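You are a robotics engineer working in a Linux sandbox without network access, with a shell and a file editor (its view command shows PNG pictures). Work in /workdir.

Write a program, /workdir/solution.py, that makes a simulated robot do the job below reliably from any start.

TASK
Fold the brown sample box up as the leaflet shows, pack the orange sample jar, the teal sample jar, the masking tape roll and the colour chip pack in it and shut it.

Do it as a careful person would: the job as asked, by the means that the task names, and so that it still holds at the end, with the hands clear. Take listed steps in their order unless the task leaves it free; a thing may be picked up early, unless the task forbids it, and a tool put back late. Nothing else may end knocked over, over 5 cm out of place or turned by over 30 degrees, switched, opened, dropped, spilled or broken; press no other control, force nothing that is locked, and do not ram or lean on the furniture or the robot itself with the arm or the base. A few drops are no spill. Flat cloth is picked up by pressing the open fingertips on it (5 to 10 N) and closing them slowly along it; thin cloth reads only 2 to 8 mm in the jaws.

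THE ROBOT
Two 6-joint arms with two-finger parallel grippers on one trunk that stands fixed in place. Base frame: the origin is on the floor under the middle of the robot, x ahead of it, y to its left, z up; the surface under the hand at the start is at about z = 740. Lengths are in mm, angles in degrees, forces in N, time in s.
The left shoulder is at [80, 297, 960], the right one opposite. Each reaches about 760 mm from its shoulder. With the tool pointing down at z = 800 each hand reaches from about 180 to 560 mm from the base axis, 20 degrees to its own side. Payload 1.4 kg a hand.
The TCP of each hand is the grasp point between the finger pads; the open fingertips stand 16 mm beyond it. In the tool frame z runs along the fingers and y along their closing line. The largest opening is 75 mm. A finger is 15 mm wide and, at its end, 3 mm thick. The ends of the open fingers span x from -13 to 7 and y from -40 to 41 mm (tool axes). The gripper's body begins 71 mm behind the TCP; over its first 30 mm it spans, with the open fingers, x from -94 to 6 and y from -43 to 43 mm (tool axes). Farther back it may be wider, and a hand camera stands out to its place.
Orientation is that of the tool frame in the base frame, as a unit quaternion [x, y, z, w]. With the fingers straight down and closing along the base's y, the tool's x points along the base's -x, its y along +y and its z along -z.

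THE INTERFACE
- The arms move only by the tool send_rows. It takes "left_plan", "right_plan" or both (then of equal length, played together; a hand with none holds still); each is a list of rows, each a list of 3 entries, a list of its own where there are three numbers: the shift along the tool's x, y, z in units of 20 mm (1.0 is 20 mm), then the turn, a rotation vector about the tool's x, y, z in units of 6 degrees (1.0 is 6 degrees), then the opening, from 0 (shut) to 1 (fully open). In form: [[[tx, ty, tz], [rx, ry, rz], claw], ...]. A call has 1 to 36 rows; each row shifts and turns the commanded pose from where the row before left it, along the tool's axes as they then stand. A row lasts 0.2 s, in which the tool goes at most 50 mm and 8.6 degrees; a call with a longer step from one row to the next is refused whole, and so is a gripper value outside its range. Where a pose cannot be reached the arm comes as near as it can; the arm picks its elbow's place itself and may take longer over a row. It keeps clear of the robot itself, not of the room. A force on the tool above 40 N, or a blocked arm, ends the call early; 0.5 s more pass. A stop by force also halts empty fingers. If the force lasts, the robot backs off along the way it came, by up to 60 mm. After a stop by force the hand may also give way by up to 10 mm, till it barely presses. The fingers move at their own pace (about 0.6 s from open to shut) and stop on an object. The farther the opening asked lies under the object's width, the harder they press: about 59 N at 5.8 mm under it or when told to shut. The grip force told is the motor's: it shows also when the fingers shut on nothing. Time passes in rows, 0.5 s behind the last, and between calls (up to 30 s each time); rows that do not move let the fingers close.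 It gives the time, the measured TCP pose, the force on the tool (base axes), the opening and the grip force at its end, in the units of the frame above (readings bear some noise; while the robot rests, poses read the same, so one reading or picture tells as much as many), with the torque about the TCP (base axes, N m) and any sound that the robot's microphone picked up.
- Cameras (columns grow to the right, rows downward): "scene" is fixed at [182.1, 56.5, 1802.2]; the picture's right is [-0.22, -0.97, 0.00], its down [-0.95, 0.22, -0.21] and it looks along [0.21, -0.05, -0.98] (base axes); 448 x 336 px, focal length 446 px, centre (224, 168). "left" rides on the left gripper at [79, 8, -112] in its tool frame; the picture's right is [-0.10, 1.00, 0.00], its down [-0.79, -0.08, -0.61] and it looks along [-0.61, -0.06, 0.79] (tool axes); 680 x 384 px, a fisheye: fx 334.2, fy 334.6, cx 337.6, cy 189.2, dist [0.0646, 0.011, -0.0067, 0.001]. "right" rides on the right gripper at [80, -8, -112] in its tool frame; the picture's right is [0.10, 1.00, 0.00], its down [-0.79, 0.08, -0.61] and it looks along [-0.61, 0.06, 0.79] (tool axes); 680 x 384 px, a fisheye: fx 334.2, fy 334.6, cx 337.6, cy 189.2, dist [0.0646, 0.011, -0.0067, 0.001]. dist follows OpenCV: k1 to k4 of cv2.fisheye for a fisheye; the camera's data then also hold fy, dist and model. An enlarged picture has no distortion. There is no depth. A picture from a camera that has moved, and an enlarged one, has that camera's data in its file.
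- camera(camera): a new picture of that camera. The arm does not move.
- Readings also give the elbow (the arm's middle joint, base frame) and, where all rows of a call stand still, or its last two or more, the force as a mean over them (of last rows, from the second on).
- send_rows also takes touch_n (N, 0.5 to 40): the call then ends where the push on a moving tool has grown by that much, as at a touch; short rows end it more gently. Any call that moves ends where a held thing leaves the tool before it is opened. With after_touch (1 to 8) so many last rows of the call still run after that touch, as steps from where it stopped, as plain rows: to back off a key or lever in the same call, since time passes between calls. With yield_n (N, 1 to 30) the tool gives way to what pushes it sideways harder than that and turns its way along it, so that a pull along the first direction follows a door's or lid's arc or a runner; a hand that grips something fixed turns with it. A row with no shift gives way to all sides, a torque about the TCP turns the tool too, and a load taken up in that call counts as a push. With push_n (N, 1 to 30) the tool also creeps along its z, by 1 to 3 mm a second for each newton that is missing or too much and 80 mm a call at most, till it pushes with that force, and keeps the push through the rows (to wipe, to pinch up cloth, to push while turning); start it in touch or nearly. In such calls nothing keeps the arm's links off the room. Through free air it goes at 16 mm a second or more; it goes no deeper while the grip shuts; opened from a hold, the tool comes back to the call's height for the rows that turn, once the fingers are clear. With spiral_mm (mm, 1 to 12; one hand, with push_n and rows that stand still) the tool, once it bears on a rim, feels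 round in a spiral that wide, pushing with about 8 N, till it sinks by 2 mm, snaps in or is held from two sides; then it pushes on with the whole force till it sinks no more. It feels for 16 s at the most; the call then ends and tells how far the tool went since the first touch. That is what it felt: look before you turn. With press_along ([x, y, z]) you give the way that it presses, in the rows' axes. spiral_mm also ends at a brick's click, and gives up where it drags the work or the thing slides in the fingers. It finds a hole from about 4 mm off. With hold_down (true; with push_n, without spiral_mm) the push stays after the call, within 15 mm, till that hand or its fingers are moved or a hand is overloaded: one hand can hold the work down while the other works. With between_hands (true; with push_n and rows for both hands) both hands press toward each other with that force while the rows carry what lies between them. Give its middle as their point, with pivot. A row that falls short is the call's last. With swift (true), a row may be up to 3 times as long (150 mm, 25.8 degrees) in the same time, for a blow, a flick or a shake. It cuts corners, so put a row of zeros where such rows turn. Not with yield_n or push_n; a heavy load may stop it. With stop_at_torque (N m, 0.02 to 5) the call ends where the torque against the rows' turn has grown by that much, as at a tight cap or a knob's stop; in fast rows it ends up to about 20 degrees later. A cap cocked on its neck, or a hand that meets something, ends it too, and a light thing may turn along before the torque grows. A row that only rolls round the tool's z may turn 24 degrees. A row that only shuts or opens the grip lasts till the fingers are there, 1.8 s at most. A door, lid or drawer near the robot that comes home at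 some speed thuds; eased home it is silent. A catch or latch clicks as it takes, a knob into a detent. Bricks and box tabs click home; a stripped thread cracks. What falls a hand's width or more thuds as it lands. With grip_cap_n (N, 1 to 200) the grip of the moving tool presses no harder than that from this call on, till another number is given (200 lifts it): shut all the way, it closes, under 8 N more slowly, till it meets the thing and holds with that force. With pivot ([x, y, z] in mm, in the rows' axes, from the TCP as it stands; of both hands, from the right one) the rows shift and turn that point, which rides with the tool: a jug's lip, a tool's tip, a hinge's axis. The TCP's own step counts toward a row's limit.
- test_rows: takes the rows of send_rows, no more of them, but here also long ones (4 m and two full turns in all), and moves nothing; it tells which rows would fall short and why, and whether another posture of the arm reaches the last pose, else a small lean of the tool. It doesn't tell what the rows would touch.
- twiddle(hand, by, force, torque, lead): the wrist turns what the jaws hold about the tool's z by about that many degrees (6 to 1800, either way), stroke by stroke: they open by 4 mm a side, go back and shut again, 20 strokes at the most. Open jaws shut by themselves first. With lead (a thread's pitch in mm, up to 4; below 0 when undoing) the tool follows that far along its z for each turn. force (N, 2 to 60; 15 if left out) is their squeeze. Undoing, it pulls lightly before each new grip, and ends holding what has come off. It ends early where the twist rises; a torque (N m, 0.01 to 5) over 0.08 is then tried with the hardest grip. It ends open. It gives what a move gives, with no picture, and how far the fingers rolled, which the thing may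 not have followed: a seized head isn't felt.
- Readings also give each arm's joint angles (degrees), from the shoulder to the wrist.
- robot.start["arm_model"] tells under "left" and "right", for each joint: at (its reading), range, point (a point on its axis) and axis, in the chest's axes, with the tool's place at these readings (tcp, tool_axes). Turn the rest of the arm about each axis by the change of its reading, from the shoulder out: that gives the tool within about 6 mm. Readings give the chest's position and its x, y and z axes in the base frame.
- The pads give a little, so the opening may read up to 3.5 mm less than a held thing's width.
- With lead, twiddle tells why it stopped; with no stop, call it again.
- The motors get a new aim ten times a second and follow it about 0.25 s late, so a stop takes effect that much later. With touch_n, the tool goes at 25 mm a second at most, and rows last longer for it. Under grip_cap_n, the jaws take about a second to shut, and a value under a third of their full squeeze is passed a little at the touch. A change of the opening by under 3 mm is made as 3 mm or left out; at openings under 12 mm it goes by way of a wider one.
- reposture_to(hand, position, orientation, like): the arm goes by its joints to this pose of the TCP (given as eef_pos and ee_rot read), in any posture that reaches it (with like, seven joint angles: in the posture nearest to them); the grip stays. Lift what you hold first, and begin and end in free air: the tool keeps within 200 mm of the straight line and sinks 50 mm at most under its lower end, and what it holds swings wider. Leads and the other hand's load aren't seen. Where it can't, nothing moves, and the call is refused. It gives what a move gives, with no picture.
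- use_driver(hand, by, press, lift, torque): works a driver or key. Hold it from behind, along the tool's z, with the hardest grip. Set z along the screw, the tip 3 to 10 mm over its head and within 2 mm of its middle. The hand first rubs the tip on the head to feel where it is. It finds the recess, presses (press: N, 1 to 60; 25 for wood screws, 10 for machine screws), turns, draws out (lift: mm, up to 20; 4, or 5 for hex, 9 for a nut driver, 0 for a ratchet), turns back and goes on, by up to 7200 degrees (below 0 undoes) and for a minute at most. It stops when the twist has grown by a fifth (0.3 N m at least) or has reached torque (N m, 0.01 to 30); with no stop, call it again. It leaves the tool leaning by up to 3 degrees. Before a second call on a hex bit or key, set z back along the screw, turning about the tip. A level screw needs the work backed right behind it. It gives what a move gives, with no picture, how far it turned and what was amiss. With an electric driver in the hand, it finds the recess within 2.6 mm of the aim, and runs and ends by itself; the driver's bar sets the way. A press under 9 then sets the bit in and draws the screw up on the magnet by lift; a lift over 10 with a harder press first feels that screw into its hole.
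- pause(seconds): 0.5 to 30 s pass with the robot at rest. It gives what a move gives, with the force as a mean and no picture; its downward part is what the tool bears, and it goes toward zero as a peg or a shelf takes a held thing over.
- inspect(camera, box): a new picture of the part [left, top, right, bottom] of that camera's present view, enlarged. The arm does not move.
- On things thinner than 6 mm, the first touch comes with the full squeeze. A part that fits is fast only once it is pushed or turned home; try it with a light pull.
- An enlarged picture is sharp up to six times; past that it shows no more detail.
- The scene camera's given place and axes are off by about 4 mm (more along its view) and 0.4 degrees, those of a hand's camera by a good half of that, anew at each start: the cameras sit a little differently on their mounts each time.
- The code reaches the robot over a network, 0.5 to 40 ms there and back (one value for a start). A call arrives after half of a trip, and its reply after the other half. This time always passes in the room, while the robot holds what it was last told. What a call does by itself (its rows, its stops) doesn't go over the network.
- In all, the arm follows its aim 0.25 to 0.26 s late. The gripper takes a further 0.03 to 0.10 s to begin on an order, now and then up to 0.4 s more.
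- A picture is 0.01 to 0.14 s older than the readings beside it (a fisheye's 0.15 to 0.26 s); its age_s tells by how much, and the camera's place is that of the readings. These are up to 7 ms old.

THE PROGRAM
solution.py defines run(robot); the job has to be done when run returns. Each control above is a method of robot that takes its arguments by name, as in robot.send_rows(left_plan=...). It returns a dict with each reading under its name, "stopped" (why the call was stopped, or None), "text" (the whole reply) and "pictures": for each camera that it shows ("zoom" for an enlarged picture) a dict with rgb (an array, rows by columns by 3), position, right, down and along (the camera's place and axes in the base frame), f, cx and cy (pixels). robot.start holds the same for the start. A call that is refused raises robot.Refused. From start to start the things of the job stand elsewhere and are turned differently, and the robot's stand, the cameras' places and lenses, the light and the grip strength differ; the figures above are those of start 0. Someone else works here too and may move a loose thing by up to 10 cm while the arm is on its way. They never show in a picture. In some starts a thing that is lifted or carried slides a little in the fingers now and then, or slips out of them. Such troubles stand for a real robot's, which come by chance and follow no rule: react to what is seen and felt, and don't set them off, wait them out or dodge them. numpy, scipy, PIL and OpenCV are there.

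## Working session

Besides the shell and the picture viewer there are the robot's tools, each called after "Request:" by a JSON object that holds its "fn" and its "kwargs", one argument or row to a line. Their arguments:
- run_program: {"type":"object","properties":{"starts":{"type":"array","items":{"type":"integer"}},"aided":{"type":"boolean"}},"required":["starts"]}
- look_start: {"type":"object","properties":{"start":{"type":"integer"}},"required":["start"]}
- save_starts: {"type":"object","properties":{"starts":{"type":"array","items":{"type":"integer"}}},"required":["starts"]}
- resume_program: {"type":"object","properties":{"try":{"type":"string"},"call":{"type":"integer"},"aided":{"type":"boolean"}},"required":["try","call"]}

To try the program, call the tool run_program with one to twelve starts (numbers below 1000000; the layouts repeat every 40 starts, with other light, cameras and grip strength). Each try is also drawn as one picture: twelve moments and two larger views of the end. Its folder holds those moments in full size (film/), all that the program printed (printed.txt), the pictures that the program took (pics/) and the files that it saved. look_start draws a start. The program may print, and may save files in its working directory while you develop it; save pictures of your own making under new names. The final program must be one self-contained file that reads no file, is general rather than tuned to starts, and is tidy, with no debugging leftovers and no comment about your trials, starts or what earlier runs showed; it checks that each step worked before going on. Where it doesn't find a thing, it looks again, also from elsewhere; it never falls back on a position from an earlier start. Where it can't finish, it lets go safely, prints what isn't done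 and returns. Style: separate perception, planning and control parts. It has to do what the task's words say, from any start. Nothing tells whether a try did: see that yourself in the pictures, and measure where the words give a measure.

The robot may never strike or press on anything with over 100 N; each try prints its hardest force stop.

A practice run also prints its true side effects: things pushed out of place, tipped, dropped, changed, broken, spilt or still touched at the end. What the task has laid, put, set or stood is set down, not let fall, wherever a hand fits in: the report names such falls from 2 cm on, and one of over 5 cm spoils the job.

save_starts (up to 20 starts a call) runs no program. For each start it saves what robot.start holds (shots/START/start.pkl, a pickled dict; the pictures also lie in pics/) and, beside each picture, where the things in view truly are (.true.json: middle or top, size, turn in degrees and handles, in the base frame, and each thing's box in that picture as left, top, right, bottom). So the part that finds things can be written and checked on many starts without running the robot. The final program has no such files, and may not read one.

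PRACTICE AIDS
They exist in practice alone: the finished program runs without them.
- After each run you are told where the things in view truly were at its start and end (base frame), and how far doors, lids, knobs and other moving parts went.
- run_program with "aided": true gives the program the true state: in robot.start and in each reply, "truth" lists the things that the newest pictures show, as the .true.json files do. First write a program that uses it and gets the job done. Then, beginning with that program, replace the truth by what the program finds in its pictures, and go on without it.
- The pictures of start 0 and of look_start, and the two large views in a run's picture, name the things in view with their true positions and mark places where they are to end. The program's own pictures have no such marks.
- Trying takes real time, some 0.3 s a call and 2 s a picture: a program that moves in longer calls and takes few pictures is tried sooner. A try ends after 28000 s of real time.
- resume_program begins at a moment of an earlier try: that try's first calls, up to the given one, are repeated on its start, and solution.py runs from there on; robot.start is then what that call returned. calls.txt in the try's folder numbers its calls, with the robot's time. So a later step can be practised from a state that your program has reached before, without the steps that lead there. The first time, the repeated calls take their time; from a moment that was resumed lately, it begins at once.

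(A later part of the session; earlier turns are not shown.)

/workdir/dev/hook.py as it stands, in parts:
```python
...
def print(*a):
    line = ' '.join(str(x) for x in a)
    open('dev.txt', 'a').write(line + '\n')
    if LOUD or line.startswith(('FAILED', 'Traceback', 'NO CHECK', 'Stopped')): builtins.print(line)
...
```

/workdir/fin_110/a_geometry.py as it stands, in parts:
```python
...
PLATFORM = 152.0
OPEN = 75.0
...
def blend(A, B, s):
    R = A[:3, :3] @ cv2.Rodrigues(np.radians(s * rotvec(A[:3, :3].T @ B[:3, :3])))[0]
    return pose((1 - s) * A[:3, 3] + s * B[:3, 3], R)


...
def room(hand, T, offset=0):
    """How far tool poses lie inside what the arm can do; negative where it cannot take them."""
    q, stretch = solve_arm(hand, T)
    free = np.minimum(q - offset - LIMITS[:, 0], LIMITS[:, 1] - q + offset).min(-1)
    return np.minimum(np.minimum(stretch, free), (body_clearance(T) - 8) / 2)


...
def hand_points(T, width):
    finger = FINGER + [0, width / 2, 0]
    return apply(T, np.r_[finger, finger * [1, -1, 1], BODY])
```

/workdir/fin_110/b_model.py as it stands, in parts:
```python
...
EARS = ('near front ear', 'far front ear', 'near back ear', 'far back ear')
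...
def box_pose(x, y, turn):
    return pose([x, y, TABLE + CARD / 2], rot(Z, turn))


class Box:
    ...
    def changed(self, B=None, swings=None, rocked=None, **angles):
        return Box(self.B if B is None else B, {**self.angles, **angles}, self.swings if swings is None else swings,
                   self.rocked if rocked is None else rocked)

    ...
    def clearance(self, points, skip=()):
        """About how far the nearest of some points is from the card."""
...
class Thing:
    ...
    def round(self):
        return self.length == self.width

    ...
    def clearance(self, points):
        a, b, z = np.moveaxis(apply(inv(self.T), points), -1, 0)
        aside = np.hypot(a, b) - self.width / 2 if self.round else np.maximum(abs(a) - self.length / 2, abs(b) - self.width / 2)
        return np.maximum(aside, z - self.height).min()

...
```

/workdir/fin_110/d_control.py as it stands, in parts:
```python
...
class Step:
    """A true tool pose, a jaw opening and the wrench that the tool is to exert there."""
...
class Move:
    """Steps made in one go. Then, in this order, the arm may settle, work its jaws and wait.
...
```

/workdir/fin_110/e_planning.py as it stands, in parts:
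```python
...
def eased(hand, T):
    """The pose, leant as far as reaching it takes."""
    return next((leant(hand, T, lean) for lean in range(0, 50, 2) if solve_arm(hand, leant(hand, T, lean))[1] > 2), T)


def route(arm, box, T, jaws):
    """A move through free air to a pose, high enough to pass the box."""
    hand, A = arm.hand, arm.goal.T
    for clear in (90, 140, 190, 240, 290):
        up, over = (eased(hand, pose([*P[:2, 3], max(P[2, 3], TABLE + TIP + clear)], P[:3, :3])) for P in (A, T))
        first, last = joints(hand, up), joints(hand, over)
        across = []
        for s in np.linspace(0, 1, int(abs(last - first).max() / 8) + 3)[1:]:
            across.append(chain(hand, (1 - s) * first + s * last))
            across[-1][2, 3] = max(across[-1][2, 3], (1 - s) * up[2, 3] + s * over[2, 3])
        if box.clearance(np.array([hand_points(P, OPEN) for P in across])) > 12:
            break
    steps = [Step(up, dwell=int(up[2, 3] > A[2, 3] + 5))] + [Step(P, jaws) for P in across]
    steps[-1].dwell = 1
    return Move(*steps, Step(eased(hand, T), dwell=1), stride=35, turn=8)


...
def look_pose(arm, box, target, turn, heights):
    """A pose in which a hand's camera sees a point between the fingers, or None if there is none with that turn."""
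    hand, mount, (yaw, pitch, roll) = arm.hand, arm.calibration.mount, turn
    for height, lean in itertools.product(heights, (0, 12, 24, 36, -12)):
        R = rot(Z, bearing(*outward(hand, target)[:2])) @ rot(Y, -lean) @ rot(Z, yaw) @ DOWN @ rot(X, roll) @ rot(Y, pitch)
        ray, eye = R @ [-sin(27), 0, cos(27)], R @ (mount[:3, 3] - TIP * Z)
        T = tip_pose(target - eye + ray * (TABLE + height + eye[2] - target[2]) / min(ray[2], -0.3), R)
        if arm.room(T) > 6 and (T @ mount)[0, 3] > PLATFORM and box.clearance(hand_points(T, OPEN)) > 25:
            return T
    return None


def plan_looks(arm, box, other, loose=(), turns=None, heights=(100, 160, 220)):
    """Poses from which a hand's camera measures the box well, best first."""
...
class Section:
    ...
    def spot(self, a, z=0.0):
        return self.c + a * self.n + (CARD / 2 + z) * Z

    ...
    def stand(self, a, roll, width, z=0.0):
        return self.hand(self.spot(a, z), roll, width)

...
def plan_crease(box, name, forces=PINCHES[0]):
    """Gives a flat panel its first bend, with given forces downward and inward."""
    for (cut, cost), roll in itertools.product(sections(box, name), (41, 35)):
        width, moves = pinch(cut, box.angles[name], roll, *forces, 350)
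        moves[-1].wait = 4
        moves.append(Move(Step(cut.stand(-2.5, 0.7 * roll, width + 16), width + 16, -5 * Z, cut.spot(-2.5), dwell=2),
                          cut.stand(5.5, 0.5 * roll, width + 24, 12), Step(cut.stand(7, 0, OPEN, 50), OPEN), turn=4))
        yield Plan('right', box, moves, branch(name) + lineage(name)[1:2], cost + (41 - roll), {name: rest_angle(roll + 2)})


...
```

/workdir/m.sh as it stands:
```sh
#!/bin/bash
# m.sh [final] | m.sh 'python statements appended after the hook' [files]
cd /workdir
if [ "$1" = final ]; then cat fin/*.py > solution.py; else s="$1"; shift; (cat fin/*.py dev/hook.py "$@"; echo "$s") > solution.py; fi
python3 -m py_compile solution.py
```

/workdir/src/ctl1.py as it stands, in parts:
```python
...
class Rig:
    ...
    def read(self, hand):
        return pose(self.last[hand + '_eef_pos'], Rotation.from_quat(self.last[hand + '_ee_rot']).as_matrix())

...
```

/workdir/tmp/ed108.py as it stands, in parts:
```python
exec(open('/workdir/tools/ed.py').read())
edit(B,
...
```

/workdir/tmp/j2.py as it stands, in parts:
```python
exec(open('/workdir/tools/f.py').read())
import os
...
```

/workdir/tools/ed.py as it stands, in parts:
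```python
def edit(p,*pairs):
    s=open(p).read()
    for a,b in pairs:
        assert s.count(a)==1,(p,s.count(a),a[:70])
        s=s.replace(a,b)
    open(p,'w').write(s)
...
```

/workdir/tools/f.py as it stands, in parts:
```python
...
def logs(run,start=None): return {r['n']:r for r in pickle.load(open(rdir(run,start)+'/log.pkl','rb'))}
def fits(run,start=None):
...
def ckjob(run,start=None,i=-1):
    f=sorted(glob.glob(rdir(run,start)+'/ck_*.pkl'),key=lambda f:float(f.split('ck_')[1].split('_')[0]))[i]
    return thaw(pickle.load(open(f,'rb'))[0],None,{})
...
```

```bash
cd /workdir && sed -n '1,/^class Rig/p' fin/d_control.py; grep -h "force on the tool passed" runs/{09,10,11}*/dev.txt | grep -o "at [0-9]* N" | sort | uniq -c | sort -k3 -n | tr '\n' ';'; grep -A1 -E "passed its limit at (4[6-9]|[5-9][0-9]) N" runs/{09,10,11}*/dev.txt | grep -v "^--" | cut -c1-110
```

```text
# ---------------------------------------------------------------- control

STIFFNESS = np.array([80, 80, 80, 20, 10, 10.0])
FRICTION = np.array([0.18, 1.1, 0.6, 0.55, 0.6, 0.6])
STRAIGHT = 17.0
EMPTY = 12.0


class Stopped(Failure):
    """An arm met something that it should not have."""


class Dropped(Failure):
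    """A thing slipped out of the fingers."""


def give(hand, q, wrench):
    """By how many degrees the joints yield when the tool exerts a wrench."""
    return np.degrees(joint_torques(hand, q, wrench) / STIFFNESS)


class Step:
    """A true tool pose, a jaw opening and the wrench that the tool is to exert there."""

    def __init__(self, T, jaws=None, force=(0, 0, 0), at=None, moment=(0, 0, 0), dwell=0):
        lever = np.zeros(3) if at is None else at - T[:3, 3]
        self.T, self.jaws, self.contact, self.dwell = T, jaws, at, dwell
        self.wrench = np.r_[force, np.cross(lever, force) + moment]


class Move:
    """Steps made in one go. Then, in this order, the arm may settle, work its jaws and wait.

    A gauged move compares the force felt with the one meant, and makes up for the arm's give till it stops pressing.
    A jerky move is one in which pressing fingertips slide; if that trips the force limit, it is made once more.
    """

    def __init__(self, *steps, stride=25, turn=5, lead=1.0, settle=0, jaws=None, grip=200, wait=0, gauged=False, jerky=False):
        self.steps = [step if isinstance(step, Step) else Step(step) for step in steps]
        self.stride, self.turn, self.lead, self.gauged, self.jerky = stride, turn, lead, gauged, jerky
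        self.settle, self.jaws, self.grip, self.wait = settle, jaws, grip, wait


class Arm:
    """Turns true tool poses into rows for one soft arm: its aim leads the goal by the joints' give and friction."""

    def __init__(self, hand, start):
        self.hand = hand
        self.update(start)
        self.calibration = Calibration(hand, inv(self.read) @ View(start['pictures'][hand]).T)
        self.view = self.calibration.correct(start['pictures'][hand], OPEN)
        self.jaws, self.adrift, self.load = min(self.width, OPEN), False, None
        self.resync()

    def update(self, reply):
        get = lambda key: reply[f'{self.hand}_{key}']
        self.read = pose(get('eef_pos'), Rotation.from_quat(get('ee_rot')).as_matrix())
        self.width, self.grip = get('width'), get('finger_force')
        self.force, self.posture = np.array(get('ft_force')), list(get('joint angles'))

    def resync(self):
        self.aim, self.goal, self.trim, self.gain = self.read, Step(self.at), np.zeros(6), 1.0

    @property
    def at(self):
        return chain(self.hand, joints(self.hand, self.read) + self.calibration.offset)

    @property
    def standoff(self):
        """By how many degrees the joints stand off their aim."""
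        return joints(self.hand, self.aim) - joints(self.hand, self.read)

    @property
    def blocked(self):
        return np.linalg.norm(self.force + self.goal.wrench[:3]) > 15

    @property
    def lag(self):
        """How far above its goal the point is with which the tool presses down."""
        return apply(self.at @ inv(self.goal.T), self.goal.contact)[2] - self.goal.contact[2]

    def room(self, T):
        return room(self.hand, T, self.calibration.offset)

    def command(self, q, wrench):
        q = q - self.calibration.offset + self.trim + give(self.hand, q, self.gain * wrench)
        q[1:4] += max(STRAIGHT - q[2], 0) * np.array([-0.5, 1, -0.5])
        return chain(self.hand, np.clip(q, *LIMITS.T))

    def aims(self, move):
        aims, last = [], joints(self.hand, self.goal.T)
        for step in move.steps:
            self.jaws = self.jaws if step.jaws is None else float(np.clip(step.jaws, 0, OPEN))
            far, angle = gap(self.goal.T, step.T)
            push = np.linalg.norm(step.wrench[:3] - self.goal.wrench[:3])
            count = int(np.ceil(max(far / move.stride, angle / move.turn, push / 5, 0.1)))
            shares = np.arange(1, count + 1) / count
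            if move.settle and step is move.steps[-1] and far > 12:
                shares = np.r_[shares * (far - 9), far - 6, far - 3, far] / far
            for s in shares:
                q = joints(self.hand, blend(self.goal.T, step.T, s))
                self.trim = np.clip(self.trim + 3 * (q - last), -move.lead * FRICTION, move.lead * FRICTION)
                aims.append((self.command(q, (1 - s) * self.goal.wrench + s * step.wrench), self.jaws))
                last = q
            aims += aims[-1:] * step.dwell
            self.goal, self.gain = step, self.gain if step.wrench.any() else 1.0
        return aims

    def correction(self):
        """Aims that overcome the friction which keeps the joints short of the goal, and any sag beyond that."""
        q = joints(self.hand, self.goal.T)
        error = q - joints(self.hand, self.at)
        unloaded = self.standoff - give(self.hand, q, self.gain * self.goal.wrench)
        sag = unloaded - np.clip(unloaded, -1.15 * FRICTION, 1.15 * FRICTION)
        held, way = self.standoff - sag, np.sign(error)
        self.trim = sag + np.where(abs(error) > 0.08, way * np.maximum(0.85 * FRICTION, way * held), 0.5 * held)
        return [(self.command(q, self.goal.wrench), self.jaws)] * 2

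    def rows(self, aims):
        """Up to a call's worth of rows, each with its aim and the number of aims reached by then."""
        rows, last = [], self.aim
        for index, (T, jaws) in enumerate(aims):
            far, angle = gap(last, T)
            count, first = int(np.ceil(max(far / 48, angle / 8.3, 0.1))), last
            for s in np.arange(1, count + 1) / count:
                aim = blend(first, T, s)
                D, last = inv(last) @ aim, aim
                row = [(D[:3, 3] / 20).tolist(), (rotvec(D[:3, :3]) / 6).tolist(), jaws / OPEN]
                rows.append((row, aim, index + int(s == 1)))
        return rows[:36]


class Rig:
     60 at 40 N;      2 at 41 N;      4 at 42 N;      6 at 43 N;      1 at 44 N;      3 at 45 N;      5 at 46 N;      1 at 49 N;      1 at 52 N;      1 at 54 N;      1 at 60 N;      1 at 65 N;      1 at 82 N;      1 at 118 N;runs/092_start18/dev.txt:   !! 860 stopped in row 20 (right hand): the force on the tool passed its limit at 8
runs/092_start18/dev.txt-867  see 0.19 WEAK [339. -71.   1.] err [  41. -112.   13.] 
runs/095_start65/dev.txt:   !! 1135 stopped in row 2 (right hand): the force on the tool passed its limit at 4
runs/095_start65/dev.txt-1126-1139 lower_lid room 21 cost 0 al 0.91/105 [ 0.4 -2.6  1.4 -0.4] STOPPED
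runs/095_start65/dev.txt:   !! 1216 stopped in row 2 (right hand): the force on the tool passed its limit at 4
runs/095_start65/dev.txt-1207-1220 lower_lid room 16 cost 0 al 0.91/106 [-0.4  0.1  1.9 -0.2] STOPPED
runs/095_start65/dev.txt:   !! 1320 stopped in row 2 (right hand): the force on the tool passed its limit at 4
runs/095_start65/dev.txt-1311-1324 lower_lid room 22 cost 0 al 0.92/109 [-2.8 -1.5  1.3  0.7] STOPPED
runs/095_start65/dev.txt:   !! 1353 stopped in row 2 (right hand): the force on the tool passed its limit at 4
runs/095_start65/dev.txt-1344-1357 lower_lid room 21 cost 0 al 0.91/105 [-0.4 -0.5  1.4 -0.2] STOPPED
runs/095_start74/dev.txt:   !! 466 stopped in row 9 (right hand): the force on the tool passed its limit at 49
runs/095_start74/dev.txt-456-469 crease far wing (26, 7) room 17 cost 0 al 0.97/115 [-0.6 -2.9 -0.   0.6] STOP
runs/095_start74/dev.txt:   !! 485 stopped in row 2 (right hand): the force on the tool passed its limit at 52
runs/095_start74/dev.txt-473-488 crease far wing (21, 7) room 20 cost 0 al 0.95/109 [-1.2  0.2 -0.2  0.7] STOP
runs/098_start173/dev.txt:   !! 121 stopped in row 11 (right hand): the force on the tool passed its limit at 
runs/098_start173/dev.txt-111-124 crease far (26, 7) room 33 cost 0 al 0.97/75 [ 1.2  0.5 -1.1 -0.4] STOPPED
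runs/106_start326/dev.txt:   !! 477 stopped in row 2 (right hand): the force on the tool passed its limit at 6
runs/106_start326/dev.txt-466-480 crease far wing (26, 7) room 31 cost 0 al 0.98/93 [-2.2 -5.6 -0.5  0.1] STOP
runs/110_start420/dev.txt:   !! 86 stopped in row 2 (right hand): the force on the tool passed its limit at 46
runs/110_start420/dev.txt-75-89 crease far (24, 6.5) room 22 cost 0 al 0.97/84 [ 1.8  0.3 -0.7 -0.2] STOPPED
runs/110_start427/dev.txt:   !! 525 stopped in row 2 (right hand): the force on the tool passed its limit at 6
runs/110_start427/dev.txt-513-528 crease far wing (26, 7) room 28 cost 0 al 0.97/110 [ 1.5 -5.4  0.2 -0.2] STO
```

```bash
cd /workdir && cat > tmp/e1.py <<'E'
exec(open('/workdir/tools/ed.py').read())
edit(E,
("""        if box.clearance(np.array([hand_points(P, OPEN) for P in across])) > 12:
""","""        swept = [hand_points(blend(P, Q, s), OPEN) for P, Q in zip([up, *across], across) for s in (0.25, 0.5, 0.75, 1)]
        if box.clearance(np.array(swept)) > 12:
"""),
("""        if arm.room(T) > 6 and (T @ mount)[0, 3] > PLATFORM and box.clearance(hand_points(T, OPEN)) > 25:
""","""        if arm.room(T) > 6 and (T @ mount)[0, 3] > PLATFORM and box.clearance(np.r_[hand_points(T, OPEN), hand_points(T, 0)]) > 25:
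"""),
("""    \"\"\"Gives a flat panel its first bend, with given forces downward and inward.\"\"\"
""","""    \"\"\"Gives a flat panel its first bend, with given forces downward and inward, and eases off before the fingers open.\"\"\"
"""),
("""        moves.append(Move(Step(cut.stand(-2.5, 0.7 * roll, width + 16), width + 16, -5 * Z, cut.spot(-2.5), dwell=2),
""","""        moves.append(Move(Step(cut.stand(-2.5, roll, width + 2), None, -15 * Z + 3 * cut.n, cut.spot(-2.5), cut.k * 250),
                          Step(cut.stand(-2.5, 0.7 * roll, width + 16), width + 16, -5 * Z, cut.spot(-2.5), dwell=2),
"""))
E
python3 tmp/e1.py; sed -n '/^def hand_shape/,/^FINGER/p' fin/a_geometry.py
cat > tmp/j3.py <<'E'
exec(open('/workdir/tools/f.py').read())
for s,n in ((435,390),(427,347)):
    L=logs(110,s); job=ckjob(110,s,5); box=[f for f in fits(110,s) if f['n']<=n][-1]['fit'].box; box=box.changed(box_pose(*box.place))
    arm=job.arms['right']; arm.goal=Step(L[n]['arms']['right']['goal']); T=L[n+1]['arms']['right']['goal']
    print('start clearance',box.clearance(hand_points(arm.goal.T,OPEN)),box.clearance(hand_points(arm.goal.T,0)))
    t=time.time(); m=route(arm,box,T,36); print(time.time()-t,[st.T[:3,3].round() for st in m.steps])
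    t=time.time(); ls=plan_looks(arm,box,job.arms['left'],['front','inner',*EARS[:2]]); print(time.time()-t,len(ls),[T[:3,3].round() for T in ls[:3]])
E
python3 tmp/j3.py
```

```text
def hand_shape():
    """Points on one finger, with y from its pad, and on the hand's body and camera."""
    finger = [(x, y, TIP - s) for s in range(8, 81, 8) for y in (0, min(3 + 0.3 * s, 24))
              for x in np.linspace(np.interp(s, (0, 20, 40, 54, 64, 70), (-6, -23, -40, -58, -78, -98)), 7, 3 + s // 10)]
    block = lambda *spans: list(itertools.product(*(np.linspace(a, b, int((b - a) / 18) + 2) for a, b in spans)))
    body = block((-96, 6), (-43, 43), (-88, -66)) + block((-73, -15), (-29, 29), (-200, -100))
    return np.array(finger), np.array(body + block((72, 100), (-20, 20), (-138, -107)))


FINGER, BODY = hand_shape()
start clearance 25.539424327691222 4.903192656003341
0.0398862361907959 [array([ 340., -121.,  896.]), array([ 343., -148.,  896.]), array([ 344., -174.,  896.]), array([ 342., -199.,  896.]), array([ 338., -222.,  896.]), array([ 333., -243.,  896.]), array([ 327., -263.,  896.]), array([ 327., -263.,  835.])]
0.2418067455291748 44 [array([ 421., -164.,  855.]), array([ 357., -194.,  855.]), array([293., -95., 915.])]
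start clearance 23.783978903727814 3.8153589928068072
0.03998088836669922 [array([ 284., -135.,  896.]), array([ 289., -158.,  896.]), array([ 293., -180.,  896.]), array([ 294., -201.,  896.]), array([ 293., -221.,  896.]), array([ 292., -240.,  896.]), array([ 289., -257.,  896.]), array([ 285., -274.,  896.]), array([ 285., -274.,  835.])]
0.23937249183654785 44 [array([ 381., -177.,  855.]), array([ 318., -202.,  855.]), array([291., -99., 916.])]
```

```bash
cd /workdir && ./m.sh "STOP=None"
```

```text
(no output)
```

Request:
{"fn": "run_program", "kwargs": {
  "starts": [440,442,444,446,448,453,455,458,465,466,474,476],
  "aided": true
}}

```text
start 440: the program ran to its end; ended at 2348 s after 1154 calls; force stops 1, the hardest at 44 N; side effects: none; picture: runs/111_start440/film.png
truly, at the start (base frame, mm): brown sample box middle [478.0, -85.0, 741.0], turned -155.0 degrees; orange sample jar middle [434.0, 301.0, 759.0], turned -90.0 degrees; brown sample box inside top [479.0, -87.0, 743.0], turned -155.0 degrees; teal sample jar middle [434.0, 225.0, 759.0], turned -90.0 degrees; masking tape roll middle [524.0, 299.0, 753.0], turned -180.0 degrees; colour chip pack middle [524.0, 223.0, 753.0], turned -90.0 degrees; brown sample box right front ear middle [324.0, -32.0, 741.0], turned to 0.0 degrees (shut 90.0, open 0.0); folded teal t-shirt middle [414.0, 478.0, 792.0], turned -90.0 degrees; brown sample box right side middle [371.0, -135.0, 741.0], turned to -0.0 degrees (shut 90.0, open 0.0); picking tray middle [482.0, 263.0, 747.0], turned -90.0 degrees; folded teal t-shirt middle [427.0, 477.0, 771.0], turned -89.0 degrees; brown sample box front wall middle [431.0, 18.0, 741.0], turned to 0.0 degrees (shut 90.0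, open 0.0); brown sample box wall top middle [418.0, 45.0, 741.0], turned to 0.0 degrees (shut 90.0, open 0.0); brown sample box inner wall middle [406.0, 72.0, 741.0], turned to 0.0 degrees (shut 90.0, open 0.0); folded teal t-shirt middle [418.0, 480.0, 750.0], turned -91.0 degrees; brown sample box right back ear middle [418.0, -237.0, 741.0], turned to -0.0 degrees (shut 90.0, open 0.0)
truly, at the end (base frame, mm): brown sample box middle [369.0, -82.0, 741.0], turned -180.0 degrees; orange sample jar middle [383.0, -125.0, 758.0], turned -108.0 degrees; brown sample box inside top [369.0, -84.0, 743.0], turned -180.0 degrees; teal sample jar middle [323.0, -125.0, 758.0], turned -70.0 degrees; masking tape roll middle [407.0, -53.0, 752.0], turned 141.0 degrees; colour chip pack middle [333.0, -61.0, 752.0], turned -149.0 degrees; folded teal t-shirt middle [414.0, 478.0, 792.0], turned -90.0 degrees; mini roller sleeve middle [267.0, -621.0, 770.0], turned 180.0 degrees; folded teal t-shirt middle [427.0, 477.0, 771.0], turned -89.0 degrees; stencil brush middle [267.0, -679.0, 781.0], turned 180.0 degrees; sanding block middle [357.0, -575.0, 758.0], turned -90.0 degrees; folded teal t-shirt middle [418.0, 480.0, 750.0], turned -91.0 degrees; pink tape roll middle [267.0, -746.0, 749.0], turned 180.0 degrees; picking tray middle [482.0, 263.0, 747.0], turned -90.0 degrees; green tape roll middle [267.0, -829.0, 749.0], turned 180.0 degrees; wooden caddy middle [478.0, -775.0, 775.0], turned -90.0 degrees
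truly, parts that move: brown sample box right front ear turns from 90 (shut) to 0 (open) degrees: 0 at the start, -40.1 to 145.7 on the way, 89.6 at the end; brown sample box right side turns from 90 (shut) to 0 (open) degrees: -0 at the start, -0 to 151.5 on the way, 89.7 at the end; brown sample box front wall turns from 90 (shut) to 0 (open) degrees: 0 at the start, -0.1 to 91.1 on the way, 89.5 at the end; brown sample box wall top turns from 90 (shut) to 0 (open) degrees: 0 at the start, -0.2 to 92.3 on the way, 89.5 at the end; brown sample box inner wall turns from 90 (shut) to 0 (open) degrees: 0 at the start, -0.1 to 124.8 on the way, 89.7 at the end; brown sample box right back ear turns from 90 (shut) to 0 (open) degrees: -0 at the start, -40.5 to 145.6 on the way, 89.5 at the end; brown sample box back wall turns from 90 (shut) to 0 (open) degrees: -0 at the start, -1 to 90.5 on the way, 87.8 at the end; brown sample box right lid wing turns from 90 (shut) to 0 (open) degrees: 0 at the start, 0 to 155.2 on the way, 91.9 at the end

start 442: the program ran to its end; ended at 1929 s after 940 calls; force stops 1, the hardest at 40 N; side effects: none; picture: runs/111_start442/film.png
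truly, at the start (base frame, mm): brown sample box middle [454.0, -108.0, 741.0], turned 174.0 degrees; orange sample jar middle [427.0, 251.0, 759.0], turned -94.0 degrees; brown sample box inside top [453.0, -110.0, 743.0], turned 174.0 degrees; teal sample jar middle [422.0, 175.0, 759.0], turned -94.0 degrees; masking tape roll middle [517.0, 242.0, 753.0], turned 176.0 degrees; colour chip pack middle [512.0, 167.0, 753.0], turned -94.0 degrees; brown sample box right side middle [336.0, -95.0, 741.0], turned to 0.0 degrees (shut 90.0, open 0.0); brown sample box right front ear middle [348.0, 16.0, 741.0], turned to -0.0 degrees (shut 90.0, open 0.0); picking tray middle [473.0, 209.0, 747.0], turned -94.0 degrees; brown sample box right back ear middle [324.0, -207.0, 741.0], turned to 0.0 degrees (shut 90.0, open 0.0); brown sample box front wall middle [466.0, 5.0, 741.0], turned to -0.0 degrees (shut 90.0, open 0.0); brown sample box wall top middle [469.0, 34.0, 741.0], turned to -0.0 degrees (shut 90.0, open 0.0); brown sample box inner wall middle [472.0, 64.0, 741.0], turned to -0.0 degrees (shut 90.0, open 0.0); brown sample box back wall middle [442.0, -221.0, 741.0], turned to -0.0 degrees (shut 90.0, open 0.0); brown sample box right lid wing middle [323.0, -320.0, 741.0], turned to 0.0 degrees (shut 90.0, open 0.0); folded teal t-shirt middle [514.0, 478.0, 792.0], turned -90.0 degrees
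truly, at the end (base frame, mm): brown sample box middle [415.0, -74.0, 741.0], turned 177.0 degrees; teal sample jar middle [365.0, -118.0, 758.0], turned -57.0 degrees; masking tape roll middle [457.0, -50.0, 752.0], turned -47.0 degrees; colour chip pack middle [379.0, -50.0, 752.0], turned -152.0 degrees; mini roller sleeve middle [367.0, -621.0, 770.0], turned 180.0 degrees; stencil brush middle [367.0, -679.0, 781.0], turned 180.0 degrees; folded teal t-shirt middle [514.0, 478.0, 792.0], turned -90.0 degrees; sanding block middle [457.0, -575.0, 758.0], turned -90.0 degrees; folded teal t-shirt middle [527.0, 477.0, 771.0], turned -89.0 degrees; folded teal t-shirt middle [518.0, 480.0, 750.0], turned -91.0 degrees; pink tape roll middle [367.0, -746.0, 749.0], turned 180.0 degrees; picking tray middle [473.0, 209.0, 747.0], turned -94.0 degrees; green tape roll middle [367.0, -829.0, 749.0], turned 180.0 degrees; brown sample box right back ear middle [349.0, -154.0, 768.0], turned to 89.5 degrees (shut 90.0, open 0.0)
truly, parts that move: brown sample box right side turns from 90 (shut) to 0 (open) degrees: 0 at the start, 0 to 150.5 on the way, 89.7 at the end; brown sample box right front ear turns from 90 (shut) to 0 (open) degrees: -0 at the start, -36.6 to 146.3 on the way, 89.6 at the end; brown sample box right back ear turns from 90 (shut) to 0 (open) degrees: 0 at the start, -37 to 147.3 on the way, 89.5 at the end; brown sample box front wall turns from 90 (shut) to 0 (open) degrees: -0 at the start, -0.2 to 90.6 on the way, 89.5 at the end; brown sample box wall top turns from 90 (shut) to 0 (open) degrees: -0 at the start, -1.5 to 91.8 on the way, 88.9 at the end; brown sample box inner wall turns from 90 (shut) to 0 (open) degrees: -0 at the start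, -0 to 132 on the way, 90.3 at the end; brown sample box back wall turns from 90 (shut) to 0 (open) degrees: -0 at the start, -1.7 to 90.5 on the way, 87.9 at the end; brown sample box right lid wing turns from 90 (shut) to 0 (open) degrees: 0 at the start, 0 to 152.1 on the way, 89.2 at the end

start 444: the program ran to its end; ended at 1753 s after 847 calls; force stops 1, the hardest at 40 N; side effects: none; picture: runs/111_start444/film.png
truly, at the start (base frame, mm): brown sample box middle [468.0, -188.0, 741.0], turned 176.0 degrees; orange sample jar middle [374.0, 219.0, 759.0], turned -95.0 degrees; brown sample box inside top [468.0, -190.0, 743.0], turned 176.0 degrees; teal sample jar middle [368.0, 143.0, 759.0], turned -95.0 degrees; masking tape roll middle [464.0, 209.0, 753.0], turned 175.0 degrees; colour chip pack middle [457.0, 134.0, 753.0], turned -95.0 degrees; brown sample box right front ear middle [358.0, -68.0, 741.0], turned to -0.0 degrees (shut 90.0, open 0.0); picking tray middle [419.0, 177.0, 747.0], turned -95.0 degrees; brown sample box right side middle [350.0, -180.0, 741.0], turned to 0.0 degrees (shut 90.0, open 0.0); brown sample box front wall middle [476.0, -75.0, 741.0], turned to -0.0 degrees (shut 90.0, open 0.0); brown sample box wall top middle [478.0, -45.0, 741.0], turned to -0.0 degrees (shut 90.0, open 0.0); brown sample box inner wall middle [480.0, -16.0, 741.0], turned to -0.0 degrees (shut 90.0, open 0.0); brown sample box right back ear middle [343.0, -292.0, 741.0], turned to 0.0 degrees (shut 90.0, open 0.0); folded teal t-shirt middle [464.0, 428.0, 792.0], turned -90.0 degrees; folded teal t-shirt middle [477.0, 427.0, 771.0], turned -89.0 degrees; brown sample box back wall middle [461.0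, -301.0, 741.0], turned to -0.0 degrees (shut 90.0, open 0.0)
truly, at the end (base frame, mm): brown sample box middle [397.0, -113.0, 741.0], turned 177.0 degrees; orange sample jar middle [405.0, -159.0, 758.0], turned -38.0 degrees; brown sample box inside top [397.0, -115.0, 743.0], turned 177.0 degrees; teal sample jar middle [347.0, -154.0, 758.0], turned -59.0 degrees; masking tape roll middle [435.0, -91.0, 752.0], turned 151.0 degrees; colour chip pack middle [359.0, -89.0, 752.0], turned -155.0 degrees; folded teal t-shirt middle [464.0, 428.0, 792.0], turned -90.0 degrees; mini roller sleeve middle [317.0, -671.0, 770.0], turned 180.0 degrees; folded teal t-shirt middle [477.0, 427.0, 771.0], turned -89.0 degrees; folded teal t-shirt middle [468.0, 430.0, 750.0], turned -91.0 degrees; sanding block middle [407.0, -625.0, 758.0], turned -90.0 degrees; stencil brush middle [317.0, -729.0, 781.0], turned 180.0 degrees; pink tape roll middle [317.0, -796.0, 749.0], turned 180.0 degrees; picking tray middle [419.0, 177.0, 747.0], turned -95.0 degrees; brown sample box right back ear middle [330.0, -193.0, 768.0], turned to 89.6 degrees (shut 90.0, open 0.0); brown sample box back wall middle [392.0, -200.0, 768.0], turned to 87.8 degrees (shut 90.0, open 0.0)
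truly, parts that move: brown sample box right front ear turns from 90 (shut) to 0 (open) degrees: -0 at the start, -27.8 to 147 on the way, 89.6 at the end; brown sample box right side turns from 90 (shut) to 0 (open) degrees: 0 at the start, 0 to 148.3 on the way, 89.7 at the end; brown sample box front wall turns from 90 (shut) to 0 (open) degrees: -0 at the start, -0.1 to 90.5 on the way, 89.5 at the end; brown sample box wall top turns from 90 (shut) to 0 (open) degrees: -0 at the start, -0.4 to 89.5 on the way, 86.2 at the end; brown sample box inner wall turns from 90 (shut) to 0 (open) degrees: -0 at the start, -0 to 122.3 on the way, 93 at the end; brown sample box right back ear turns from 90 (shut) to 0 (open) degrees: 0 at the start, -28.2 to 145.8 on the way, 89.6 at the end; brown sample box back wall turns from 90 (shut) to 0 (open) degrees: -0 at the start, -1.1 to 90.5 on the way, 87.8 at the end; brown sample box right lid wing turns from 90 (shut) to 0 (open) degrees: 0 at the start, 0 to 155.3 on the way, 92.1 at the end

start 446: the program ran to its end; ended at 1789 s after 859 calls; force stops 1, the hardest at 40 N; side effects: none; picture: runs/111_start446/film.png
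truly, at the start (base frame, mm): brown sample box middle [419.0, -106.0, 741.0], turned -174.0 degrees; orange sample jar middle [320.0, 238.0, 759.0], turned -76.0 degrees; brown sample box inside top [420.0, -108.0, 743.0], turned -174.0 degrees; teal sample jar middle [339.0, 164.0, 759.0], turned -76.0 degrees; masking tape roll middle [408.0, 258.0, 753.0], turned -166.0 degrees; colour chip pack middle [427.0, 185.0, 753.0], turned -76.0 degrees; brown sample box right front ear middle [290.0, -7.0, 741.0], turned to -0.0 degrees (shut 90.0, open 0.0); brown sample box right side middle [302.0, -119.0, 741.0], turned to -0.0 degrees (shut 90.0, open 0.0); picking tray middle [376.0, 213.0, 747.0], turned -76.0 degrees; brown sample box front wall middle [407.0, 6.0, 741.0], turned to -0.0 degrees (shut 90.0, open 0.0); brown sample box inner wall middle [401.0, 65.0, 741.0], turned to 0.0 degrees (shut 90.0, open 0.0); brown sample box wall top middle [404.0, 36.0, 741.0], turned to 0.0 degrees (shut 90.0, open 0.0); brown sample box right back ear middle [314.0, -231.0, 741.0], turned to 0.0 degrees (shut 90.0, open 0.0); brown sample box back wall middle [432.0, -219.0, 741.0], turned to -0.0 degrees (shut 90.0, open 0.0); brown sample box left front ear middle [524.0, 19.0, 741.0], turned to -0.0 degrees (shut 90.0, open 0.0); brown sample box left side middle [537.0, -93.0, 741.0], turned to 0.0 degrees (shut 90.0, open 0.0)
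truly, at the end (base frame, mm): brown sample box middle [388.0, -83.0, 741.0], turned 177.0 degrees; orange sample jar middle [393.0, -126.0, 758.0], turned -35.0 degrees; teal sample jar middle [339.0, -125.0, 758.0], turned -38.0 degrees; masking tape roll middle [428.0, -59.0, 752.0], turned -27.0 degrees; colour chip pack middle [349.0, -56.0, 752.0], turned -153.0 degrees; folded teal t-shirt middle [414.0, 478.0, 792.0], turned -90.0 degrees; mini roller sleeve middle [267.0, -621.0, 770.0], turned 180.0 degrees; folded teal t-shirt middle [427.0, 477.0, 771.0], turned -89.0 degrees; stencil brush middle [267.0, -679.0, 781.0], turned 180.0 degrees; folded teal t-shirt middle [418.0, 480.0, 750.0], turned -91.0 degrees; sanding block middle [357.0, -575.0, 758.0], turned -90.0 degrees; pink tape roll middle [267.0, -746.0, 749.0], turned 180.0 degrees; picking tray middle [376.0, 213.0, 747.0], turned -76.0 degrees; green tape roll middle [267.0, -829.0, 749.0], turned 180.0 degrees; wooden caddy middle [478.0, -775.0, 775.0], turned -90.0 degrees; brown sample box right back ear middle [321.0, -162.0, 768.0], turned to 89.6 degrees (shut 90.0, open 0.0)
truly, parts that move: brown sample box right front ear turns from 90 (shut) to 0 (open) degrees: -0 at the start, -35.1 to 146.1 on the way, 89.6 at the end; brown sample box right side turns from 90 (shut) to 0 (open) degrees: -0 at the start, -0 to 150.1 on the way, 89.7 at the end; brown sample box front wall turns from 90 (shut) to 0 (open) degrees: -0 at the start, -0.3 to 90.6 on the way, 89.5 at the end; brown sample box inner wall turns from 90 (shut) to 0 (open) degrees: 0 at the start, 0 to 125.8 on the way, 91.7 at the end; brown sample box wall top turns from 90 (shut) to 0 (open) degrees: 0 at the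 start, -0.6 to 90.5 on the way, 87.5 at the end; brown sample box right back ear turns from 90 (shut) to 0 (open) degrees: 0 at the start, -35.5 to 146.8 on the way, 89.6 at the end; brown sample box back wall turns from 90 (shut) to 0 (open) degrees: -0 at the start, -1.4 to 90.5 on the way, 87.8 at the end; brown sample box left front ear turns from 90 (shut) to 0 (open) degrees: -0 at the start, -27.8 to 144 on the way, 89.6 at the end

start 448: the program ran to its end; ended at 1836 s after 890 calls; force stops 0; side effects: none; picture: runs/111_start448/film.png
truly, at the start (base frame, mm): brown sample box middle [350.0, -208.0, 741.0], turned -154.0 degrees; orange sample jar middle [316.0, 169.0, 759.0], turned -79.0 degrees; brown sample box inside top [351.0, -209.0, 743.0], turned -154.0 degrees; teal sample jar middle [330.0, 94.0, 759.0], turned -79.0 degrees; masking tape roll middle [404.0, 184.0, 753.0], turned -169.0 degrees; colour chip pack middle [419.0, 109.0, 753.0], turned -79.0 degrees; brown sample box front wall middle [300.0, -106.0, 741.0], turned to -0.0 degrees (shut 90.0, open 0.0); folded teal t-shirt middle [414.0, 378.0, 792.0], turned -90.0 degrees; brown sample box wall top middle [287.0, -79.0, 741.0], turned to 0.0 degrees (shut 90.0, open 0.0); brown sample box right front ear middle [195.0, -158.0, 741.0], turned to -0.0 degrees (shut 90.0, open 0.0); brown sample box inner wall middle [275.0, -53.0, 741.0], turned to 0.0 degrees (shut 90.0, open 0.0); brown sample box right side middle [244.0, -260.0, 741.0], turned to 0.0 degrees (shut 90.0, open 0.0); folded teal t-shirt middle [427.0, 377.0, 771.0], turned -89.0 degrees; folded teal t-shirt middle [418.0, 380.0, 750.0], turned -91.0 degrees; brown sample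 box left front ear middle [407.0, -55.0, 741.0], turned to -0.0 degrees (shut 90.0, open 0.0); brown sample box left side middle [456.0, -156.0, 741.0], turned to 0.0 degrees (shut 90.0, open 0.0)
truly, at the end (base frame, mm): brown sample box middle [472.0, -106.0, 741.0], turned 164.0 degrees; orange sample jar middle [468.0, -150.0, 758.0], turned -155.0 degrees; masking tape roll middle [505.0, -99.0, 752.0], turned -165.0 degrees; colour chip pack middle [446.0, -70.0, 752.0], turned -86.0 degrees; folded teal t-shirt middle [414.0, 378.0, 792.0], turned -90.0 degrees; folded teal t-shirt middle [427.0, 377.0, 771.0], turned -89.0 degrees; folded teal t-shirt middle [418.0, 380.0, 750.0], turned -91.0 degrees; mini roller sleeve middle [267.0, -721.0, 770.0], turned 180.0 degrees; sanding block middle [357.0, -675.0, 758.0], turned -90.0 degrees; stencil brush middle [267.0, -779.0, 781.0], turned 180.0 degrees; picking tray middle [372.0, 144.0, 747.0], turned -79.0 degrees; pink tape roll middle [267.0, -846.0, 749.0], turned 180.0 degrees
truly, parts that move: brown sample box front wall turns from 90 (shut) to 0 (open) degrees: -0 at the start, -0.2 to 90.5 on the way, 89.5 at the end; brown sample box wall top turns from 90 (shut) to 0 (open) degrees: 0 at the start, -0.3 to 89.5 on the way, 86.1 at the end; brown sample box right front ear turns from 90 (shut) to 0 (open) degrees: -0 at the start, -66.1 to 143.8 on the way, 89.6 at the end; brown sample box inner wall turns from 90 (shut) to 0 (open) degrees: 0 at the start, 0 to 119.5 on the way, 93.1 at the end; brown sample box right side turns from 90 (shut) to 0 (open) degrees: 0 at the start, 0 to 157.2 on the way, 89.7 at the end; brown sample box left front ear turns from 90 (shut) to 0 (open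) degrees: -0 at the start, -28.6 to 145.4 on the way, 89.6 at the end; brown sample box left side turns from 90 (shut) to 0 (open) degrees: 0 at the start, 0 to 148.4 on the way, 89.7 at the end; brown sample box right back ear turns from 90 (shut) to 0 (open) degrees: 0 at the start, -66.1 to 147.4 on the way, 89.5 at the end

start 453: the program ran to its end; ended at 1854 s after 887 calls; force stops 2, the hardest at 40 N; side effects: none; picture: runs/111_start453/film.png
truly, at the start (base frame, mm): brown sample box middle [294.0, -129.0, 741.0], turned -173.0 degrees; orange sample jar middle [310.0, 212.0, 759.0], turned -86.0 degrees; brown sample box inside top [294.0, -131.0, 743.0], turned -173.0 degrees; teal sample jar middle [315.0, 136.0, 759.0], turned -86.0 degrees; masking tape roll middle [400.0, 217.0, 753.0], turned -176.0 degrees; colour chip pack middle [405.0, 141.0, 753.0], turned -86.0 degrees; brown sample box front wall middle [280.0, -17.0, 741.0], turned to -0.0 degrees (shut 90.0, open 0.0); folded teal t-shirt middle [364.0, 428.0, 792.0], turned -90.0 degrees; brown sample box wall top middle [276.0, 13.0, 741.0], turned to -0.0 degrees (shut 90.0, open 0.0); brown sample box right side middle [177.0, -144.0, 741.0], turned to 0.0 degrees (shut 90.0, open 0.0); brown sample box right front ear middle [163.0, -33.0, 741.0], turned to -0.0 degrees (shut 90.0, open 0.0); brown sample box inner wall middle [272.0, 42.0, 741.0], turned to -0.0 degrees (shut 90.0, open 0.0); folded teal t-shirt middle [377.0, 427.0, 771.0], turned -89.0 degrees; brown sample box left side middle [411.0, -114.0, 741.0], turned to 0.0 degrees (shut 90.0, open 0.0); brown sample box left front ear middle [397.0, -3.0, 741.0], turned to -0.0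 degrees (shut 90.0, open 0.0); brown sample box back wall middle [308.0, -242.0, 741.0], turned to -0.0 degrees (shut 90.0, open 0.0)
truly, at the end (base frame, mm): brown sample box middle [455.0, -217.0, 742.0], turned 180.0 degrees; orange sample jar middle [464.0, -258.0, 758.0], turned -145.0 degrees; teal sample jar middle [410.0, -257.0, 758.0], turned 173.0 degrees; masking tape roll middle [494.0, -193.0, 753.0], turned 177.0 degrees; colour chip pack middle [422.0, -195.0, 752.0], turned 31.0 degrees; folded teal t-shirt middle [364.0, 428.0, 792.0], turned -90.0 degrees; folded teal t-shirt middle [377.0, 427.0, 771.0], turned -89.0 degrees; folded teal t-shirt middle [368.0, 430.0, 750.0], turned -91.0 degrees; sanding block middle [307.0, -625.0, 758.0], turned -90.0 degrees; mini roller sleeve middle [217.0, -671.0, 770.0], turned 180.0 degrees; stencil brush middle [217.0, -729.0, 781.0], turned 180.0 degrees; brown sample box right back ear middle [393.0, -300.0, 768.0], turned to 89.5 degrees (shut 90.0, open 0.0); brown sample box back wall middle [455.0, -304.0, 768.0], turned to 87.8 degrees (shut 90.0, open 0.0); picking tray middle [365.0, 187.0, 747.0], turned -86.0 degrees; pink tape roll middle [217.0, -796.0, 749.0], turned 180.0 degrees; brown sample box right lid wing middle [369.0, -221.0, 770.0], turned to 92.1 degrees (shut 90.0, open 0.0)
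truly, parts that move: brown sample box front wall turns from 90 (shut) to 0 (open) degrees: -0 at the start, -0.3 to 90.7 on the way, 89.5 at the end; brown sample box wall top turns from 90 (shut) to 0 (open) degrees: -0 at the start, -0.6 to 91.4 on the way, 88.7 at the end; brown sample box right side turns from 90 (shut) to 0 (open) degrees: 0 at the start, 0 to 146 on the way, 89.7 at the end; brown sample box right front ear turns from 90 (shut) to 0 (open) degrees: -0 at the start, -27.2 to 147 on the way, 89.6 at the end; brown sample box inner wall turns from 90 (shut) to 0 (open) degrees: -0 at the start, -0 to 110.9 on the way, 90.5 at the end; brown sample box left side turns from 90 (shut) to 0 (open) degrees: 0 at the start, 0 to 148.4 on the way, 89.7 at the end; brown sample box left front ear turns from 90 (shut) to 0 (open) degrees: -0 at the start, -28.7 to 145.6 on the way, 89.6 at the end; brown sample box back wall turns from 90 (shut) to 0 (open) degrees: -0 at the start, -0.5 to 90.5 on the way, 87.8 at the end

start 455: the program ran to its end; ended at 2077 s after 1003 calls; force stops 1, the hardest at 40 N; side effects: none; picture: runs/111_start455/film.png
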